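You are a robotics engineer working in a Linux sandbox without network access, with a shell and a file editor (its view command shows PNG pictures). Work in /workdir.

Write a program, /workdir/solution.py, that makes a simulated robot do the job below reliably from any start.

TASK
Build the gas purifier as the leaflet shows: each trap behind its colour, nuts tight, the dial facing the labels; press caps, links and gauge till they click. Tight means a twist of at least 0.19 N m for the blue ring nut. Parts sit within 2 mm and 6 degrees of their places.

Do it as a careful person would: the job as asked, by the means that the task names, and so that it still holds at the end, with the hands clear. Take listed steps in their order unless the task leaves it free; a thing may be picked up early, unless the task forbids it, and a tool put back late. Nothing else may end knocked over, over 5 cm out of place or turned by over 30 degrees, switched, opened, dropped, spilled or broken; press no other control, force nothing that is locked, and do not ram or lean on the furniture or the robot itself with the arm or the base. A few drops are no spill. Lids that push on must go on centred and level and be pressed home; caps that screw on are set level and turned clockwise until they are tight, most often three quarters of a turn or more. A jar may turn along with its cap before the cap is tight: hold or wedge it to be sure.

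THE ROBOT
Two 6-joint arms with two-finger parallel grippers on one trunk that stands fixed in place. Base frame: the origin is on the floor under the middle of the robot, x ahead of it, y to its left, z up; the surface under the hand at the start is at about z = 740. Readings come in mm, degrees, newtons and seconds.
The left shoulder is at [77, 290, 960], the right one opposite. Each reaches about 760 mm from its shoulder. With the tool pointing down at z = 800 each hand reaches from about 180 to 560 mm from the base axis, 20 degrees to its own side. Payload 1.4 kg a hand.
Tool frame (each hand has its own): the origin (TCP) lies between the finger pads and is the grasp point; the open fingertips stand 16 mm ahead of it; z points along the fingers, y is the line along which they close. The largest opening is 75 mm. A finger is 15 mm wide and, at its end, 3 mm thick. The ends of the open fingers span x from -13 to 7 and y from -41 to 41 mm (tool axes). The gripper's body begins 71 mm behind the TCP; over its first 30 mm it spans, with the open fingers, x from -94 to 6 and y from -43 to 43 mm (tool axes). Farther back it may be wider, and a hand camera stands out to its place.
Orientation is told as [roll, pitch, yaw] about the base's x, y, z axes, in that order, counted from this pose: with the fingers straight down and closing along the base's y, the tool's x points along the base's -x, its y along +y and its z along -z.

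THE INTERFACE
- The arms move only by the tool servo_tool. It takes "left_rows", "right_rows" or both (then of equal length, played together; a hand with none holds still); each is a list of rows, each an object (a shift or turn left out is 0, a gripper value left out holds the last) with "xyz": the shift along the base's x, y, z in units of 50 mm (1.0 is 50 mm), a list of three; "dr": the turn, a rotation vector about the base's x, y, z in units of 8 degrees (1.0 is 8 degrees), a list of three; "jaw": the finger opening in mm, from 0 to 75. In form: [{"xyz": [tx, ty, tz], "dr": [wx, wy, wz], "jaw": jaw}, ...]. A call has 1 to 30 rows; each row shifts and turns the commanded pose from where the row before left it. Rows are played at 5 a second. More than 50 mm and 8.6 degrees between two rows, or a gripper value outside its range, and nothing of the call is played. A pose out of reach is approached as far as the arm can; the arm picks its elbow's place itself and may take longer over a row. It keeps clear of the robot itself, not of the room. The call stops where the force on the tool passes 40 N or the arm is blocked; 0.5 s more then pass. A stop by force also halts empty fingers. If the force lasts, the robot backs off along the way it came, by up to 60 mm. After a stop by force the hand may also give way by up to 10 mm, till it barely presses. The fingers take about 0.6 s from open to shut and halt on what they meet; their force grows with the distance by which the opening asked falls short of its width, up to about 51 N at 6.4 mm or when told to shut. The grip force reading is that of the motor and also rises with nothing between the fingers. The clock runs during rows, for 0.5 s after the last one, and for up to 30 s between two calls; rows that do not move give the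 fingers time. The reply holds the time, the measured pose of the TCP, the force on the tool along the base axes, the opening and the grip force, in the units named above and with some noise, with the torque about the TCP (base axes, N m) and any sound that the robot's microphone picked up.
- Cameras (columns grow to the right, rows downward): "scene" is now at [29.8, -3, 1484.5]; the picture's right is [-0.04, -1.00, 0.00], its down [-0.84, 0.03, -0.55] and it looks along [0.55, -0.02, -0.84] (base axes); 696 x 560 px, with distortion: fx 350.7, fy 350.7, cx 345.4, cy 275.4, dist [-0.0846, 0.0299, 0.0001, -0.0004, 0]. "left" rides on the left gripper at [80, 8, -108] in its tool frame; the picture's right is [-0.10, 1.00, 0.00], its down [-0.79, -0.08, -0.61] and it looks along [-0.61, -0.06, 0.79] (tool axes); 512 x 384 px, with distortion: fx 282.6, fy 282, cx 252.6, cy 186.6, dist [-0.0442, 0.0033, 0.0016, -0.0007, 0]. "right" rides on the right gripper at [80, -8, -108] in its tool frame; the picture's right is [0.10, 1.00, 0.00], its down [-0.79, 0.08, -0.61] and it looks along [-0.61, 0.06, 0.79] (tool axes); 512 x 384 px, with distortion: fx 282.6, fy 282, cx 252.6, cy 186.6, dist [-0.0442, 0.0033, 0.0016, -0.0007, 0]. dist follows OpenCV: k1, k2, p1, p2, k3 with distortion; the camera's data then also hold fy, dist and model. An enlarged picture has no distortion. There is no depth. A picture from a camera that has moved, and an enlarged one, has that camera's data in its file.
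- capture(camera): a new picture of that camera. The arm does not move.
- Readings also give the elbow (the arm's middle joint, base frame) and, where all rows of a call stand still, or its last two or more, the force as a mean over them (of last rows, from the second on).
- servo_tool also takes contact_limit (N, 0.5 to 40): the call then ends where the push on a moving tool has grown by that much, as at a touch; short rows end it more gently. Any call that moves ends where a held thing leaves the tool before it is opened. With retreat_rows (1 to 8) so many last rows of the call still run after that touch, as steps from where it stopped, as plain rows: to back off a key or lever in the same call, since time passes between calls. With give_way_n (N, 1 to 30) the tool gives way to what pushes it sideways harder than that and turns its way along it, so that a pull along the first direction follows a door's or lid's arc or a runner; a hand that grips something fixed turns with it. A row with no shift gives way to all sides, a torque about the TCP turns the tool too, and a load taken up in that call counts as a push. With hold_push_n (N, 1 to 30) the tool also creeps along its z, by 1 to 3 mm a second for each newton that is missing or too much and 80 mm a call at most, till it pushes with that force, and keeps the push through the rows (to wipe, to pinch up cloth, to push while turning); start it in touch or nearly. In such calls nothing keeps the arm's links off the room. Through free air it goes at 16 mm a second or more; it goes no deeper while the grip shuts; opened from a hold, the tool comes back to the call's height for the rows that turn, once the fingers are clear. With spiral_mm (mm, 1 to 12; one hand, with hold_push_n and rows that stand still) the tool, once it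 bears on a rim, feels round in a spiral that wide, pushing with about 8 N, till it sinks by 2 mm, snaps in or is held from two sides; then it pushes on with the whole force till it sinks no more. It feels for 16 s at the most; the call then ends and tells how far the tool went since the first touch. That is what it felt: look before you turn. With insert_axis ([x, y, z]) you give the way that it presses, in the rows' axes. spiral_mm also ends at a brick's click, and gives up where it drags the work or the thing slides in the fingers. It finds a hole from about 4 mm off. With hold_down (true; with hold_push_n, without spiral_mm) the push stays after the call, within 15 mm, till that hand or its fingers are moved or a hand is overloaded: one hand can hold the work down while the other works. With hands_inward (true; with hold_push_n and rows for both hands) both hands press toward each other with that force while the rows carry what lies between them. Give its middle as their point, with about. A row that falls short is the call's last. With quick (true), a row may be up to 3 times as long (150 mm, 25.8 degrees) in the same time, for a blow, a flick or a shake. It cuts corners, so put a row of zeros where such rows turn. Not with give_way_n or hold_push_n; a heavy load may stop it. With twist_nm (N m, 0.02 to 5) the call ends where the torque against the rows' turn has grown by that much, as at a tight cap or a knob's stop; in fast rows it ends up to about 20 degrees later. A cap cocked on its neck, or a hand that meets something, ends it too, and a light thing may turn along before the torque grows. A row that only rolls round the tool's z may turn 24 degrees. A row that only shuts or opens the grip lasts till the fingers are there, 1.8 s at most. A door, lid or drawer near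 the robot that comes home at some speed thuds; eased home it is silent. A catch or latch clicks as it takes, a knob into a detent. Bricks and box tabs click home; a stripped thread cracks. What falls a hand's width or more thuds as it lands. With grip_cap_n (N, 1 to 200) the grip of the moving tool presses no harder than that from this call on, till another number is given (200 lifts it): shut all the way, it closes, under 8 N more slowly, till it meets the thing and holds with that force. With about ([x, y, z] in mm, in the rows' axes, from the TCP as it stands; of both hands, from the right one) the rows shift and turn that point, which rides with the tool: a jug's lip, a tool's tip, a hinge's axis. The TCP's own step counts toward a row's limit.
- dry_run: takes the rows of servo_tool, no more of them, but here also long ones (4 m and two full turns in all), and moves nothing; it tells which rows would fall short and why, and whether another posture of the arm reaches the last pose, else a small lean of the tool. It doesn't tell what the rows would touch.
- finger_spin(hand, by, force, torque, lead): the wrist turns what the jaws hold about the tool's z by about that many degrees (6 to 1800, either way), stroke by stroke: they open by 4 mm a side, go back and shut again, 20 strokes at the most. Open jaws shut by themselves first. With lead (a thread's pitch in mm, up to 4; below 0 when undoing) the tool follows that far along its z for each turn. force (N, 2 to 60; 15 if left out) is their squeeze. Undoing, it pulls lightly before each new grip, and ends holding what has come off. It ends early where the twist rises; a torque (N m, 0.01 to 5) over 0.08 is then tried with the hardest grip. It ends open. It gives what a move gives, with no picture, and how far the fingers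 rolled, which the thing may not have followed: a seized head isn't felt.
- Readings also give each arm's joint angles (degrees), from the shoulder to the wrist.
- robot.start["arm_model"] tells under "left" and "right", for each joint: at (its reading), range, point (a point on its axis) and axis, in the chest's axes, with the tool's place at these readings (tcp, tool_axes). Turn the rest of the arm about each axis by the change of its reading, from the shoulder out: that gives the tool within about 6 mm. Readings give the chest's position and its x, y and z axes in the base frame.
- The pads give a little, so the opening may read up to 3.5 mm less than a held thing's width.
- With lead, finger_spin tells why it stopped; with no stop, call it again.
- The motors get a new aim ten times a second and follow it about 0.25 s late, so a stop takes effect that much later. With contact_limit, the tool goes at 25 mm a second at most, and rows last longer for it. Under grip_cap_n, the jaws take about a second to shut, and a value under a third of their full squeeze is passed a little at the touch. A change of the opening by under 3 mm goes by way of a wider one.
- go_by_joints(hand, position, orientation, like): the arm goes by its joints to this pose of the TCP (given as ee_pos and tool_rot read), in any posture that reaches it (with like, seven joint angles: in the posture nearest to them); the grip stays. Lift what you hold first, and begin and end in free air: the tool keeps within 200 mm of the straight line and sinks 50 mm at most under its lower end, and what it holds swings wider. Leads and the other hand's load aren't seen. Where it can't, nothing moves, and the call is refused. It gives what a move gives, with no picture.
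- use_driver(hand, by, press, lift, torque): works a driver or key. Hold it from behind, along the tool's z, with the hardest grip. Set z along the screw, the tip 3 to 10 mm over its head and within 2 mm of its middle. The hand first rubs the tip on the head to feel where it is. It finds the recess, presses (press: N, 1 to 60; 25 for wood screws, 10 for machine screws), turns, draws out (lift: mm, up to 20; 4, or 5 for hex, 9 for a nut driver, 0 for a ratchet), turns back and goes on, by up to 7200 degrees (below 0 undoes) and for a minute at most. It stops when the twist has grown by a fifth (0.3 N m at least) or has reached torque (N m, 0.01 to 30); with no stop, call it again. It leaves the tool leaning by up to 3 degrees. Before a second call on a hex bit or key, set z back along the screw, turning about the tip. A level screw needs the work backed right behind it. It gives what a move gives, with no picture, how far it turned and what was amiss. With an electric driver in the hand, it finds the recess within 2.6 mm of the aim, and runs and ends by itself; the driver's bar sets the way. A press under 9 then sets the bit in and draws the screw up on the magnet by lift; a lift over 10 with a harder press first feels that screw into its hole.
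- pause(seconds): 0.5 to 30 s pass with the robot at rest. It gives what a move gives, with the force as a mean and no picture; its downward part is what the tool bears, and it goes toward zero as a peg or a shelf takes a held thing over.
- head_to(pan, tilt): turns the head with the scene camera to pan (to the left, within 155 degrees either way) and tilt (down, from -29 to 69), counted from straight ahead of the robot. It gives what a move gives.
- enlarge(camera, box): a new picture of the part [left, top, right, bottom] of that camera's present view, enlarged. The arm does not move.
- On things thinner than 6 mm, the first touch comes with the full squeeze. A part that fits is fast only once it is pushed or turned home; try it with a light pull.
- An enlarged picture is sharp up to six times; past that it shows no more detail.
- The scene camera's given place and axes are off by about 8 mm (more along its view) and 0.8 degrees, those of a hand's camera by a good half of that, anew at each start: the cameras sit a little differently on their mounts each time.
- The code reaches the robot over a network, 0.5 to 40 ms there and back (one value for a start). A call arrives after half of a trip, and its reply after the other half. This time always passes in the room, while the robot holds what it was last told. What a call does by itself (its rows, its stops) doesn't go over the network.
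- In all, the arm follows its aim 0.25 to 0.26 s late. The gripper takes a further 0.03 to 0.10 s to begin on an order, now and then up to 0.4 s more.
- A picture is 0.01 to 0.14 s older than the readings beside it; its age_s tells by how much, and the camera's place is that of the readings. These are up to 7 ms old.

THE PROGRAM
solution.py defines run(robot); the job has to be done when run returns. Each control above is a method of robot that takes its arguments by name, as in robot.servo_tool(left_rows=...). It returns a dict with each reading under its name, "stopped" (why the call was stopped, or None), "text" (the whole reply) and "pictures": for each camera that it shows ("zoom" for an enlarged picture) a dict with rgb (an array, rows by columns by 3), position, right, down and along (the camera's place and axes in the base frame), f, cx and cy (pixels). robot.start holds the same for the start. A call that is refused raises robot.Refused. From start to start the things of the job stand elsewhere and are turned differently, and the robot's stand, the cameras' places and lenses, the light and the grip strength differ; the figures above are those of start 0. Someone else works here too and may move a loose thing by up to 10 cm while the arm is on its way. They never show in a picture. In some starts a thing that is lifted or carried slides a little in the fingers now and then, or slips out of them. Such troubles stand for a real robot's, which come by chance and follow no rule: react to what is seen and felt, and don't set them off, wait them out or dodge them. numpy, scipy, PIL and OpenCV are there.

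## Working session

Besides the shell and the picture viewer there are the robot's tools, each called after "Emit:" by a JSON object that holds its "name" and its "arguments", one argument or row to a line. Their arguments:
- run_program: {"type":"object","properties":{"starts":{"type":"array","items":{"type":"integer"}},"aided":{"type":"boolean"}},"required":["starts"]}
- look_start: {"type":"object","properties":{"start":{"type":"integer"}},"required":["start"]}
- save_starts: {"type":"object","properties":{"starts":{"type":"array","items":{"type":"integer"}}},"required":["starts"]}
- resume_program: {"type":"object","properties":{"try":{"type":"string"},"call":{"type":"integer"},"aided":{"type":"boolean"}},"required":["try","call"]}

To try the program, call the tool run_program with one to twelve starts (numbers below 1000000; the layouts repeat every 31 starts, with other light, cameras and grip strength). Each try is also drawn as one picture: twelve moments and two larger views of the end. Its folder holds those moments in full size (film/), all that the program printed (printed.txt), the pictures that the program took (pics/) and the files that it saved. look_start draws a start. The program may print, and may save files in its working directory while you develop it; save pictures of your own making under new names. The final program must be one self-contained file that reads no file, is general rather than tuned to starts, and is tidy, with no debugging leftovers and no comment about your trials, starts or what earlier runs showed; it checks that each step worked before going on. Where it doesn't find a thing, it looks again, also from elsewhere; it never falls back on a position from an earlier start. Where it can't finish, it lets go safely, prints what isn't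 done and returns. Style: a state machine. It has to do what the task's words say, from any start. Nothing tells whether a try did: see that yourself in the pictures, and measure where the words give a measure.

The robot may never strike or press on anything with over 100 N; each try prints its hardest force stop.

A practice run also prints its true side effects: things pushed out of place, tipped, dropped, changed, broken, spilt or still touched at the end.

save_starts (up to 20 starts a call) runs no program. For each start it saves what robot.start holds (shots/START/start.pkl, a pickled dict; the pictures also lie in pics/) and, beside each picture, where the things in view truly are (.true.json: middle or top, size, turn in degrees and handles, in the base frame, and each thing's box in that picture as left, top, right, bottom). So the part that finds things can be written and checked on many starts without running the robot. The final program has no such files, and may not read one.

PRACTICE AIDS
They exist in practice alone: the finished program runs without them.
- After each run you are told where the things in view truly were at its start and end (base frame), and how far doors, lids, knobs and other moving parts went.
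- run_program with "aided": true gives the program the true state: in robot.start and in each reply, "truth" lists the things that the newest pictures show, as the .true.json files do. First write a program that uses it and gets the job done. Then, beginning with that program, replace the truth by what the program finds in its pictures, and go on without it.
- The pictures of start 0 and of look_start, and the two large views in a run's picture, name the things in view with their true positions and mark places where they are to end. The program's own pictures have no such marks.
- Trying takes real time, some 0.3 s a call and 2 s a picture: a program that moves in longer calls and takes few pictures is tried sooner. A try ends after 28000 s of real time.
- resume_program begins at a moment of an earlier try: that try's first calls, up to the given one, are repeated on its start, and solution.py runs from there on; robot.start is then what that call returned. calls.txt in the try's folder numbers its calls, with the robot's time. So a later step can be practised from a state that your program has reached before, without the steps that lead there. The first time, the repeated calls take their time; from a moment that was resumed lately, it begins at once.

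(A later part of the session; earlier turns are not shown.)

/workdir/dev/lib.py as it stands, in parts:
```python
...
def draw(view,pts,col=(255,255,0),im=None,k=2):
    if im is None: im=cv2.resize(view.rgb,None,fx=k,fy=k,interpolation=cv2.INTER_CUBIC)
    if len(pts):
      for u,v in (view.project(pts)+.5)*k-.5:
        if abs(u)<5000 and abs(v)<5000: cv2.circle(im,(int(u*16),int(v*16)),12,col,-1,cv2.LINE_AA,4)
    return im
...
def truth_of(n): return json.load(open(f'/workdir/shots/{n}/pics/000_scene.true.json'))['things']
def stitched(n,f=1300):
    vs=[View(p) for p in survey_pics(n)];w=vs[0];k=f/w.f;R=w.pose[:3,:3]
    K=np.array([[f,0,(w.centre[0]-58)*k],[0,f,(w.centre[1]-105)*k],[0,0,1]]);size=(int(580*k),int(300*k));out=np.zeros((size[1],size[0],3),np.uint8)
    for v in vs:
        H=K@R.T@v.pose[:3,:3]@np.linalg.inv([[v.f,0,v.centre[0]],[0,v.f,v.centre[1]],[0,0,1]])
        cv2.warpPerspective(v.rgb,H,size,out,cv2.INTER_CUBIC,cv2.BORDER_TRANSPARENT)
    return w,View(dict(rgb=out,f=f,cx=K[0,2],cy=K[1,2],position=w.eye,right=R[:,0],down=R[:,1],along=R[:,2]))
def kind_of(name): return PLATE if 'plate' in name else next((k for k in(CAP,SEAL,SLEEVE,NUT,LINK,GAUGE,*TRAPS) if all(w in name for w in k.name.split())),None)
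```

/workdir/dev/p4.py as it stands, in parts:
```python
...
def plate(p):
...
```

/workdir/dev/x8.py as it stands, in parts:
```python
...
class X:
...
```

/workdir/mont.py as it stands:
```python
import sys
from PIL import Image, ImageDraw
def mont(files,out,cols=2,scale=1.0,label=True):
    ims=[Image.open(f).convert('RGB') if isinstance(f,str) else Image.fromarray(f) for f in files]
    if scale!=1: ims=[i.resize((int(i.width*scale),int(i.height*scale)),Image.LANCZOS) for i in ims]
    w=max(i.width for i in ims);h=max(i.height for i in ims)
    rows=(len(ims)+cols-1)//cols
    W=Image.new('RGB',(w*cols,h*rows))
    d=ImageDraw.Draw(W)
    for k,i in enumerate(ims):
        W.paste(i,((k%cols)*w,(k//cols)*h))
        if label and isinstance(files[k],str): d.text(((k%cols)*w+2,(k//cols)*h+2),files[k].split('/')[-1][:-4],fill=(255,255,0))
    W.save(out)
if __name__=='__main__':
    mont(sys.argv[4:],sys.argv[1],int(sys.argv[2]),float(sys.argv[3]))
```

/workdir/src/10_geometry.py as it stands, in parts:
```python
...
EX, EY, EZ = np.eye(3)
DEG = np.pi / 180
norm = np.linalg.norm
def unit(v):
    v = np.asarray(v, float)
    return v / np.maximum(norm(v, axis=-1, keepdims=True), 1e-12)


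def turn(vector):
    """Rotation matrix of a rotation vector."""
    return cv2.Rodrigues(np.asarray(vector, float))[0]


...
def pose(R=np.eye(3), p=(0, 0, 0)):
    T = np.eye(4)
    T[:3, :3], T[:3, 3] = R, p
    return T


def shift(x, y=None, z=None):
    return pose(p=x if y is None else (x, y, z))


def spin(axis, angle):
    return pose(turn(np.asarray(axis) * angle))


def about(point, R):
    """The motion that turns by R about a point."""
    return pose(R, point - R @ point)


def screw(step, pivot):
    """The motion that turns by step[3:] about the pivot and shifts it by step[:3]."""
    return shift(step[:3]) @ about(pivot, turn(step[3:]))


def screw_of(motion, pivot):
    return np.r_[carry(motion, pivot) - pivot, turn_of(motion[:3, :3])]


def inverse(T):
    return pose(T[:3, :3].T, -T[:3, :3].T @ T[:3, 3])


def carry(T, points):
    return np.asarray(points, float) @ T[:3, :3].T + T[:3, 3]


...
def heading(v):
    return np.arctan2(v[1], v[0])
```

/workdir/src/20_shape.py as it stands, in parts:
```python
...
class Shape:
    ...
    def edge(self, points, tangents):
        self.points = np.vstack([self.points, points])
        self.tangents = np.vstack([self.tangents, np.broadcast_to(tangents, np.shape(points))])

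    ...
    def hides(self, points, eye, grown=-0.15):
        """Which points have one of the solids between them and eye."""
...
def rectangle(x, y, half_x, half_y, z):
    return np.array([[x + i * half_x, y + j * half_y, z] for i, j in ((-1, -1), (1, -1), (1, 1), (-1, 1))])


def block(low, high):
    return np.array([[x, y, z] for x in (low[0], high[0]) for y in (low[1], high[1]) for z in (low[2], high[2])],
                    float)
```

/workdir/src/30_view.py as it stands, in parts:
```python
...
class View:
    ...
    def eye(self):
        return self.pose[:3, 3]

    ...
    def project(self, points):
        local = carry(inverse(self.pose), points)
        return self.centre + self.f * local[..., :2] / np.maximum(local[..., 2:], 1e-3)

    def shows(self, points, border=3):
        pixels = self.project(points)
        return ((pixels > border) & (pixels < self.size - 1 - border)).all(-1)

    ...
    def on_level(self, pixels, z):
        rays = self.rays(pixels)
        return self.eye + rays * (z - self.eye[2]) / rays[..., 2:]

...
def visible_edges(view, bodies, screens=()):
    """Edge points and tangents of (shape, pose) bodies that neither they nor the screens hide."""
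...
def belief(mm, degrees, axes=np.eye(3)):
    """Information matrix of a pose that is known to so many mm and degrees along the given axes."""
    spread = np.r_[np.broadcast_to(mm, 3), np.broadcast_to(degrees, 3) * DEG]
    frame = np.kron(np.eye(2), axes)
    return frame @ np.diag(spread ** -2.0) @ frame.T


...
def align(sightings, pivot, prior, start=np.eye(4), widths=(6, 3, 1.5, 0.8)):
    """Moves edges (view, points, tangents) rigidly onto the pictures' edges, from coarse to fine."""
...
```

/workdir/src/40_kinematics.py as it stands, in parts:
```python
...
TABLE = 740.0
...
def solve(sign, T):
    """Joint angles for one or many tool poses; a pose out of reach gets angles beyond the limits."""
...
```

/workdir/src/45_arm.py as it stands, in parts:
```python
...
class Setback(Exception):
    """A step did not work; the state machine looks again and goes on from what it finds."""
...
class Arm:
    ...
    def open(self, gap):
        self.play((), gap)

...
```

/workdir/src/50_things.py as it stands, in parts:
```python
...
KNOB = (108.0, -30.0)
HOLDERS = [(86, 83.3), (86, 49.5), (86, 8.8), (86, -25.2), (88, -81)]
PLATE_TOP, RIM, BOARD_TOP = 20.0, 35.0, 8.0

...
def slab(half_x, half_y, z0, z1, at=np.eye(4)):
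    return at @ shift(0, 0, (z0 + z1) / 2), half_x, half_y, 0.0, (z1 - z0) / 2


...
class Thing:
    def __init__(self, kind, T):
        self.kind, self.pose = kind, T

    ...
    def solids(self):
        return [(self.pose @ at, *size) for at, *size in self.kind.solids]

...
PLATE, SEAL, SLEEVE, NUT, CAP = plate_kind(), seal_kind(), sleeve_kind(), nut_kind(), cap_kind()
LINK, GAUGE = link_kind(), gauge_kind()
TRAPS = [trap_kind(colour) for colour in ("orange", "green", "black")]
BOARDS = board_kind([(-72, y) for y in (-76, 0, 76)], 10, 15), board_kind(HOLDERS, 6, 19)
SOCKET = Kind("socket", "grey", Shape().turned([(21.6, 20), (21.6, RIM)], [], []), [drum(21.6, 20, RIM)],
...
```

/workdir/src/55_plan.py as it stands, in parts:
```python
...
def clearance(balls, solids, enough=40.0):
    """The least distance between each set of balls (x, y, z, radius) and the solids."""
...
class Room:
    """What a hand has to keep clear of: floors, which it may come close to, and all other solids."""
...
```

```bash
cd /workdir; cat > src/60_scene.py <<'EOF'


# ---------------------------------------------------------------- finding the things

STOCK = {SEAL: 3, **{trap: 1 for trap in TRAPS}, SLEEVE: 3, NUT: 3, CAP: 3, LINK: 2, GAUGE: 1}
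COLOURS = {"table": ((120, 0.15, 0.5), (175, 0.3, 1.6)), "grey": ((0, 0, 0.95), (360, 0.15, 1.6)),
           "light": ((0, 0, 0.9), (360, 0.14, 9)), "black": ((0, 0, 0), (360, 0.15, 0.9)),
           "red": ((0, 0.48, 0.5), (13, 1, 9)), "orange": ((12, 0.28, 0.4), (42, 1, 9)),
           "copper": ((7, 0.3, 0.2), (62, 1, 9)), "green": ((110, 0.29, 0.2), (175, 1, 1.2)),
           "blue": ((205, 0.45, 0.2), (235, 1, 9))}
TILTS = np.random.default_rng(0).normal(0, 17 * DEG, (70, 3))


def grid(reach, step):
    ticks = np.arange(-reach, reach + step / 2, step)
    return np.stack(np.meshgrid(ticks, ticks, [0.0]), -1).reshape(-1, 3)


def top_down(view, image, low, high, z, cell):
    """An image of the view as seen from straight above a level: rows along x, columns along y."""
    xs, ys = (np.arange(low[i], high[i], cell) for i in range(2))
    points = np.stack(np.meshgrid(xs, ys, [z], indexing="ij"), -1)[:, :, 0]
    return cv2.remap(image, view.project(points).astype(np.float32), None, cv2.INTER_NEAREST)


def colour_masks(view):
    """Where each colour is in a picture, with the green table top as the measure of its light."""
    rgb = cv2.GaussianBlur(view.rgb, (0, 0), 1).astype(np.float32)
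    sample = rgb[::6, ::6].copy()
    green = cv2.inRange(cv2.cvtColor(sample, cv2.COLOR_RGB2HSV), (105.0, 0.12, 30.0), (178.0, 0.4, 250.0)) > 0
    gain = (0.79, 1, 0.89) / np.median(sample[green], 0) if green.mean() > 0.03 else np.ones(3) / sample.mean()
    hsv = cv2.cvtColor(cv2.transform(rgb, np.diag(gain)), cv2.COLOR_RGB2HSV)
    hsv[..., 1] *= hsv[..., 2] > 0.22
    return {name: cv2.inRange(hsv, *(tuple(map(float, end)) for end in ends)) for name, ends in COLOURS.items()}


def paint_share(view, masks, thing, screens):
    """The share of a thing's visible surface that has the colour it should have."""
    shares = {}
    for colour, points in thing.kind.shape.paints:
        points = carry(thing.pose, points)
        points = points[view.shows(points)]
        for shape, T in [thing.body, *screens, *view.screens]:
            points = points[~shape.hides(carry(inverse(T), points), carry(inverse(T), view.eye))]
        cols, rows = view.project(points).round().astype(int).T
        shares.setdefault(colour, []).extend(masks[colour][rows, cols] > 0)
    shares = [seen for seen in shares.values() if seen]
    return np.average([np.mean(seen) for seen in shares], weights=[min(len(seen), 8) for seen in shares]) if shares else 1.0


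class Scene:
    """Where the table, the plate, the boards and the parts are, as far as the cameras have shown it."""

    def __init__(self, link):
        self.link = link
        self.head, self.correction = None, np.eye(4)
        self.low, self.high = np.zeros(2), np.zeros(2)
        self.plate, self.boards, self.loose, self.fitted, self.furniture = None, [], [], [], []

    def things(self, *without):
        return [thing for thing in [self.plate, *self.boards, *self.loose, *self.fitted] if thing and thing not in without]

    def landmarks(self, *without):
        return [thing.body for thing in self.things(*without)]

    def screens(self, view, point, reach, *without):
        """The bodies that may hide something within reach of a point."""
        ray = unit(point - view.eye)
        return [thing.body for thing in self.things(*without)
                if norm(np.cross(thing.middle - view.eye, ray)) < reach + thing.kind.radius]

    def room(self, *without):
        floors = [slab(2000, 2000, 0, TABLE)] + [board.solids[0] for board in self.boards]
        return Room(floors, self.furniture + [solid for thing in self.things(*without)
                                              for solid in thing.solids[thing in self.boards:]])

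    def missing(self):
        return [kind for kind, count in STOCK.items() if sum(thing.kind is kind for thing in self.things()) < count]

    def floor(self, points):
        """The height of the table, board or plate below each point."""
        height = np.full(len(points), TABLE)
        for thing in self.things(*self.loose, *self.fitted):
            T, half_x, half_y, _, half_z = thing.solids[0]
            height[(np.abs(carry(inverse(T), points)[:, :2]) < (half_x - 2, half_y - 2)).all(1)] = T[2, 3] + half_z
        return height

    def settled(self, view, thing):
        """The thing's pose, moved along the line of sight till it rests on what is below it."""
        ray = thing.middle - view.eye
        steps = np.outer(np.arange(-30, 30.1, 0.5), ray / ray[2])
        ends = thing.corners[np.argsort(thing.corners[:, 2])[:40]]
        points = np.vstack([ends, (ends + ends[::-1]) / 2]) + steps[:, None]
        floor = self.floor(points.reshape(-1, 3)).reshape(len(steps), -1)
        for board in self.boards[:thing.kind is SEAL]:
            for post, *_ in board.solids[1:]:
                floor[norm((thing.middle + steps - post[:3, 3])[:, :2], axis=1) < 12] = TABLE + SEAL_POST
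        return shift(steps[np.argmax((points[..., 2] - floor).min(1) > -0.1)]) @ thing.pose

    # ---- recognising one thing

    def match(self, view, masks, thing, lean, *without):
        """Fits a thing's pose, letting it lean by so many degrees; gives its merit from 0 to 1."""
        screens = self.screens(view, thing.middle, thing.kind.radius, thing, *without)
        prior = belief((5, 5, 0.1), (lean, lean, 12))
        if thing.kind.round:
            prior = prior + belief(1e3, (1e3, 1e3, 0.5), thing.pose[:3, :3])
        for widths in ((4, 2), (1.5, 0.9)):
            fit = align([(view, *visible_edges(view, [thing.body], screens))], thing.middle, prior, widths=widths)
            thing.pose = fit.motion @ thing.pose
            if thing.kind in STOCK:
                thing.pose = self.settled(view, thing)
        merit = fit.score * fit.count / (fit.count + 6)
        return merit * (0.3 + 0.7 * paint_share(view, masks, thing, screens)) if masks else merit

    def guesses(self, view, kind, poses, shifts, count):
        """The likeliest of the poses, each with the shift that suits it best."""
        found = []
        for T in poses:
            points, tangents = visible_edges(view, [(kind.shape, T)])
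            if len(points) > 20:
                votes = view.votes(points, tangents, shifts)
                found.append((votes.max(), Thing(kind, shift(shifts[votes.argmax()]) @ T)))
        return sorted(found, key=lambda guess: -guess[0])[:count]

    def recognise(self, view, masks, kind, spots, count, *without):
        """The best fitting things of a kind near picture spots, with their merits."""
        postures = kind.postures(7)
        shifts = grid(50 if kind is SLEEVE else 8 if kind is PLATE else 0.6 * min(kind.radius, 60), 2.5)
        anchor = np.array([*KNOB, 44]) if kind is PLATE else kind.middle
        if kind in BOARDS:
            postures = [spin(EZ, angle * DEG) for angle in np.arange(-6, 7, 2)]
        crowds = []
        for spot in spots:
            poses = []
            for T in postures:
                height = carry(T, anchor)[2] - (kind in STOCK) * carry(T, kind.corners)[:, 2].min()
                floor = self.floor(view.on_level([spot], TABLE + 4 + height))[0]
                poses.append(shift(view.on_level(spot, floor + height) - carry(T, anchor)) @ T)
            crowds.append(self.guesses(view, kind, poses, shifts, 4))
        found = []
        for crowd in sorted(filter(None, crowds), key=lambda crowd: -crowd[0][0])[:count]:
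            tried = []
            for vote, thing in crowd:
                if vote > 0.7 * crowd[0][0]:
                    upright = thing.pose[2, 2] > 0.99
                    tried.append((self.match(view, masks, thing, 0.1 if upright else 4, *without)
                                  - 0.015 * (1 - thing.pose[2, 2]), thing))
            found.append(max(tried, key=lambda pair: pair[0]))
        return found

    def leaning(self, view, masks, merit, thing, *without):
        """Tries whether a thing fits clearly better when it leans on something."""
        poses = [about(thing.middle, turn(tilt)) @ thing.pose for tilt in TILTS]
        guesses = [(0, Thing(thing.kind, thing.pose))] + self.guesses(view, thing.kind, poses, grid(10, 2), 3)
        tried = [(self.match(view, masks, other, 15, *without) - 0.04, other) for _, other in guesses]
        return max(tried + [(merit, thing)], key=lambda pair: pair[0])

    # ---- searching a picture

    def spots(self, view, mask, size, count):
        """The places where a mask is densest over the table, on the scale of so many mm."""
        cell = 3.0
        above = top_down(view, mask, self.low, self.high, TABLE + 25, cell).astype(np.float32)
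        for T, half_x, half_y, *_ in self.furniture:
            first, last = (np.maximum(T[:2, 3] + (30, 0) + side * np.array([half_x, half_y]) - self.low, 0) / cell
                           for side in (-1, 1))
            above[int(first[0]):, int(first[1]):int(last[1])] = 0
        above = cv2.GaussianBlur(above, (0, 0), size / cell, borderType=cv2.BORDER_CONSTANT)
        rows, cols = np.nonzero((above == cv2.dilate(above, np.ones((9, 9)))) & (above > 8))
        order = np.argsort(-above[rows, cols])[:count]
        return view.project(np.c_[self.low + cell * np.c_[rows, cols][order], np.full(len(order), TABLE + 25)])

    def unexplained(self, view):
        """The part of a picture that shows none of the known things nor a board's edge."""
        free = np.full(view.rgb.shape[:2], 255, np.uint8)
        width = int(4 * view.f / (view.eye[2] - TABLE))
        for thing in self.things():
            corners = carry(thing.pose, block((-150, -68, 0), (150, 68, 22))) if thing is self.plate else thing.corners
            if not view.shows(corners).any() or (carry(inverse(view.pose), corners)[:, 2] < 20).any():
                continue
            if thing in self.boards:
                for outline in (rectangle(0, 0, 125, 115, 6), rectangle(-117, 0, 3, 43, 8)):
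                    cv2.polylines(free, [view.project(carry(thing.pose, outline)).astype(np.int32)], True, 0, 2 * width)
                for post, *_ in thing.solids[1:]:
                    cv2.circle(free, view.project(post[:3, 3]).astype(int).tolist(), 3 * width, 0, -1)
            elif thing.kind is SLEEVE:
                for pixel in view.project(visible_edges(view, [thing.body])[0]):
                    cv2.circle(free, pixel.astype(int).tolist(), width // 2, 0, -1)
            else:
                hull = cv2.convexHull(view.project(corners).astype(np.int32))
                cv2.fillConvexPoly(free, hull, 0)
                cv2.polylines(free, [hull], True, 0, width)
        return free

    def search(self, view, masks):
        """Adds the parts that a picture shows and that are not known yet."""
        whole = view.field
        for least, clear in ((0.45, False), (0.33, False), (0.22, False), (0.3, True), (0.15, True)):
            kinds = [kind for kind in self.missing() if kind.shape.clear == clear]
            if not kinds:
                continue
            free, found = self.unexplained(view), []
            view.field = whole * (cv2.resize(free, whole.shape[1::-1]) > 0)[..., None]
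            masks["clear"] = cv2.resize(cv2.inRange(norm(view.field, axis=2), 0.17, 9), free.shape[::-1])
            for kind in kinds:
                spots = self.spots(view, masks[kind.colour] & free, 14 if clear else 8, 16 if clear else 2 * STOCK[kind] + 5)
                found += self.recognise(view, masks, kind, spots, STOCK[kind] + 2)
            found = [self.leaning(view, masks, *pair) if 0.6 * least < pair[0] < 0.62 else pair for pair in found]
            for merit, thing in sorted(found, key=lambda pair: -pair[0]):
                taken = [solid for other in self.loose + self.fitted for solid in other.solids]
                if merit > least and thing.kind in self.missing() and clearance(np.r_[thing.middle, 5][None], taken) > 0:
                    thing.merit = merit
                    self.loose.append(thing)
        view.field = whole

    def find_table(self, view):
        low, cell = np.array([60.0, -900]), 4.0
        above = top_down(view, colour_masks(view)["table"], low, (1300, 900), TABLE, cell)
        above = cv2.morphologyEx(cv2.morphologyEx(above, cv2.MORPH_OPEN, np.ones((4, 4))), cv2.MORPH_CLOSE, np.ones((25, 25)))
        _, labels, stats, _ = cv2.connectedComponentsWithStats(above)
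        if len(stats) < 2:
            raise Setback("no table in view")
        top = labels == 1 + stats[1:, cv2.CC_STAT_AREA].argmax()
        spans = [np.flatnonzero(top.sum(axis) > 15)[[0, -1]] for axis in (1, 0)]
        self.low, self.high = low + cell * np.transpose(spans)

    def find_furniture(self, view):
        """Fences off the big things that stand at the back of the table, from their feet on."""
        cell, strip = 4.0, 8
        other = 255 - top_down(view, colour_masks(view)["table"], self.low, self.high, TABLE, cell)
        for thing in self.things():
            outline = view.on_level(view.project(thing.corners), TABLE)[:, :2]
            hull = cv2.convexHull(((outline - self.low) / cell)[:, ::-1].astype(np.int32))
            cv2.fillConvexPoly(other, hull, 0)
        other = cv2.morphologyEx(cv2.medianBlur(other, 5), cv2.MORPH_OPEN, np.ones((21, 21)), borderValue=0)
        self.furniture = []
        for first in range(0, other.shape[1], strip):
            rows = np.flatnonzero(other[:, first:first + strip].any(1))
            if len(rows):
                x, y = self.low + cell * np.array([rows[0], first + strip / 2])
                self.furniture.append(slab(200, cell * strip / 2, TABLE, TABLE + 300, shift(x + 200, y, 0)))

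    def find_big(self, view, masks, kind):
        spots = self.spots(view, masks[kind.colour], 6 if kind is PLATE else 60, 5)
        merit, thing = max(self.recognise(view, masks, kind, spots, 2), key=lambda pair: pair[0], default=(0, None))
        return thing if merit > 0.3 else None

    def level(self, view):
        """Corrects the head camera's height and tilt, so that the plate and the boards lie flat on the table."""
        information, pull = belief((0.01, 0.01, 12), (1, 1, 0.001)), np.zeros(6)
        for thing in self.things():
            fit = align([(view, *visible_edges(view, [thing.body]))], thing.middle, belief(20, 2), widths=(4, 2, 1, 1))
            weight = np.linalg.inv(np.linalg.inv(fit.information)[2:5, 2:5] + np.diag([0.7, 0.1 * DEG, 0.1 * DEG]) ** 2)
            rates = np.eye(6)
            rates[:3, 3:] = np.cross(np.eye(3), thing.middle - view.eye).T
            information += rates[2:5].T @ weight @ rates[2:5]
            pull -= rates[2:5].T @ weight @ screw_of(fit.motion, thing.middle)[2:5]
            thing.pose = fit.motion @ thing.pose
        motion = screw(np.linalg.solve(information, pull), view.eye)
        for thing in self.things():
            T = motion @ thing.pose
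            thing.pose = shift(*T[:2, 3], TABLE) @ spin(EZ, heading(T[:, 0]))
        view.pose, self.correction = motion @ view.pose, motion @ self.correction
EOF
python3 - <<'EOF'
p='src/50_things.py';s=open(p).read()
s=s.replace("PLATE_TOP, RIM, BOARD_TOP = 20.0, 35.0, 8.0","PLATE_TOP, RIM, BOARD_TOP, SEAL_POST = 20.0, 35.0, 8.0, 15.0").replace("], 10, 15)","], 10, SEAL_POST)").replace("self.kind, self.pose = kind, T","self.kind, self.pose, self.merit = kind, T, 0.0")
open(p,'w').write(s)
EOF
cd dev; cat > s4.py <<'EOF'
from lib import *
import time
def one(n):
    w,v=stitched(n);t0=time.process_time();sc=Scene(None);sc.find_table(w);m=colour_masks(v)
    sc.plate=sc.find_big(v,m,PLATE)
    if sc.plate is None: return f'{n} no plate'
    sc.boards=[sc.find_big(v,m,k) for k in BOARDS]
    if None in sc.boards: return f'{n} no board'
    sc.level(v);w.pose=sc.correction@w.pose;sc.find_table(w);sc.find_furniture(w);t1=time.process_time();sc.search(v,m)
    tr=[(kind_of(t['name']),np.array(t['centre']),t['tilt']) for t in truth_of(n)];off=tr[0][1]-sc.plate.middle;off[2]=0;pairs=[]
    for k,c,tilt in tr[1:]:
        t=min([t for t in sc.loose if t.kind is k],key=lambda t:norm(t.middle+off-c),default=None);pairs.append((k,c,tilt,t))
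    good=[(c,t.middle) for k,c,_,t in pairs if t and norm(t.middle+off-c)<20];A,B=(np.array([g[i] for g in good]) for i in(0,1));a,b=((X[:,0]+1j*X[:,1]) for X in(A,B));r=np.sum((a-a.mean())*np.conj(b-b.mean()));M=shift(*A.mean(0)[:2],0)@spin(EZ,np.angle(r))@shift(*-B.mean(0)[:2],0)
    out=f'{n} {t1-t0:.0f}+{time.process_time()-t1:.0f}s e{np.median(norm(carry(M,B)-A,axis=1)):.1f} '+' '.join('MISSING '+k.name for k in sc.missing())
    for k,c,tilt,t in pairs:
        if t and (norm(carry(M,t.middle)-c)>4 or abs(np.arccos(min(t.pose[2,2],1))/DEG-tilt)>5): out+=f' BAD {k.name} {(carry(M,t.middle)-c).round()} {np.arccos(min(t.pose[2,2],1))/DEG:.0f}/{tilt} m{t.merit:.2f}'
    out+=' |'+''.join(f' {t.kind.name[0]}{t.merit*100:.0f}'+(f'/{np.arccos(t.pose[2,2])/DEG:.0f}' if t.pose[2,2]<.999 else '') for t in sc.loose if t.kind in(LINK,GAUGE,SLEEVE) or t.merit<.5)
    im=draw(v,visible_edges(v,sc.landmarks())[0],k=1)
    for T,hx,hy,*_ in sc.furniture: draw(v,np.linspace((T[0,3]-hx,T[1,3]-hy,740),(T[0,3]-hx,T[1,3]+hy,740),20),(255,0,0),im,1)
    cv2.imwrite(f'/tmp/sv{n}.jpg',im[...,::-1]);pickle.dump(dict(low=sc.low,high=sc.high,furniture=sc.furniture,M=M,things=[(t.kind.name,t.pose,v.project(t.middle)) for t in sc.things()]),open(f'/tmp/sv{n}.pkl','wb'))
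    return out
if __name__=='__main__':
    import multiprocessing as mp
    cv2.setNumThreads(1)
    with mp.Pool(2) as p:
        for o in p.imap(one,[int(a) for a in sys.argv[1:]] or range(31)): print(o,flush=True)
EOF
python3 s4.py 0 15 2>&1 | tail -8
```

```text
0 2+9s e0.2 MISSING link BAD sleeve [-193. -100.   -0.] 0/0 m0.64 BAD sleeve [ -4. 312.  -0.] 0/0 m0.64 | g57/65 l25/74 s64 s55/84 s47/90
15 2+11s e0.6 MISSING link BAD orange trap [-2. -4.  3.] 89/92 m0.43 BAD sleeve [515. 122. -24.] 90/0 m0.32 BAD sleeve [ 439. -215.    0.] 92/92 m0.47 BAD sleeve [347. -39. -26.] 92/0 m0.47 BAD cap [-2.  1. -2.] 172/14 m0.48 | g57/42 c48/172 o43/89 l26/86 s47/92 s43/98 s32/90
```

```bash
cd /workdir && ls && ls src dev && wc -l src/*
```

```text
L
dev
mont.py
pics
runs
shots
solution.py
src
start0
dev:
e1.py
e2.py
e3.py
e4.py
e5.py
e6.py
e7.py
e8.py
ehead.py
f1.py
g1.py
g2.py
g3.py
k0.py
lib.py
p1.py
p2.py
p3.py
p4.py
p5.py
p6.py
plate_obs.pkl
s1.py
s2.py
s3.py
s4.py
show.py
t1.py
t2.py
t3.py
x8.py
xlib.py

src:
10_geometry.py
20_shape.py
30_view.py
40_kinematics.py
45_arm.py
50_things.py
55_plan.py
60_scene.py
   90 src/10_geometry.py
  111 src/20_shape.py
  202 src/30_view.py
  122 src/40_kinematics.py
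  259 src/45_arm.py
  208 src/50_things.py
   51 src/55_plan.py
  264 src/60_scene.py
 1307 total
```

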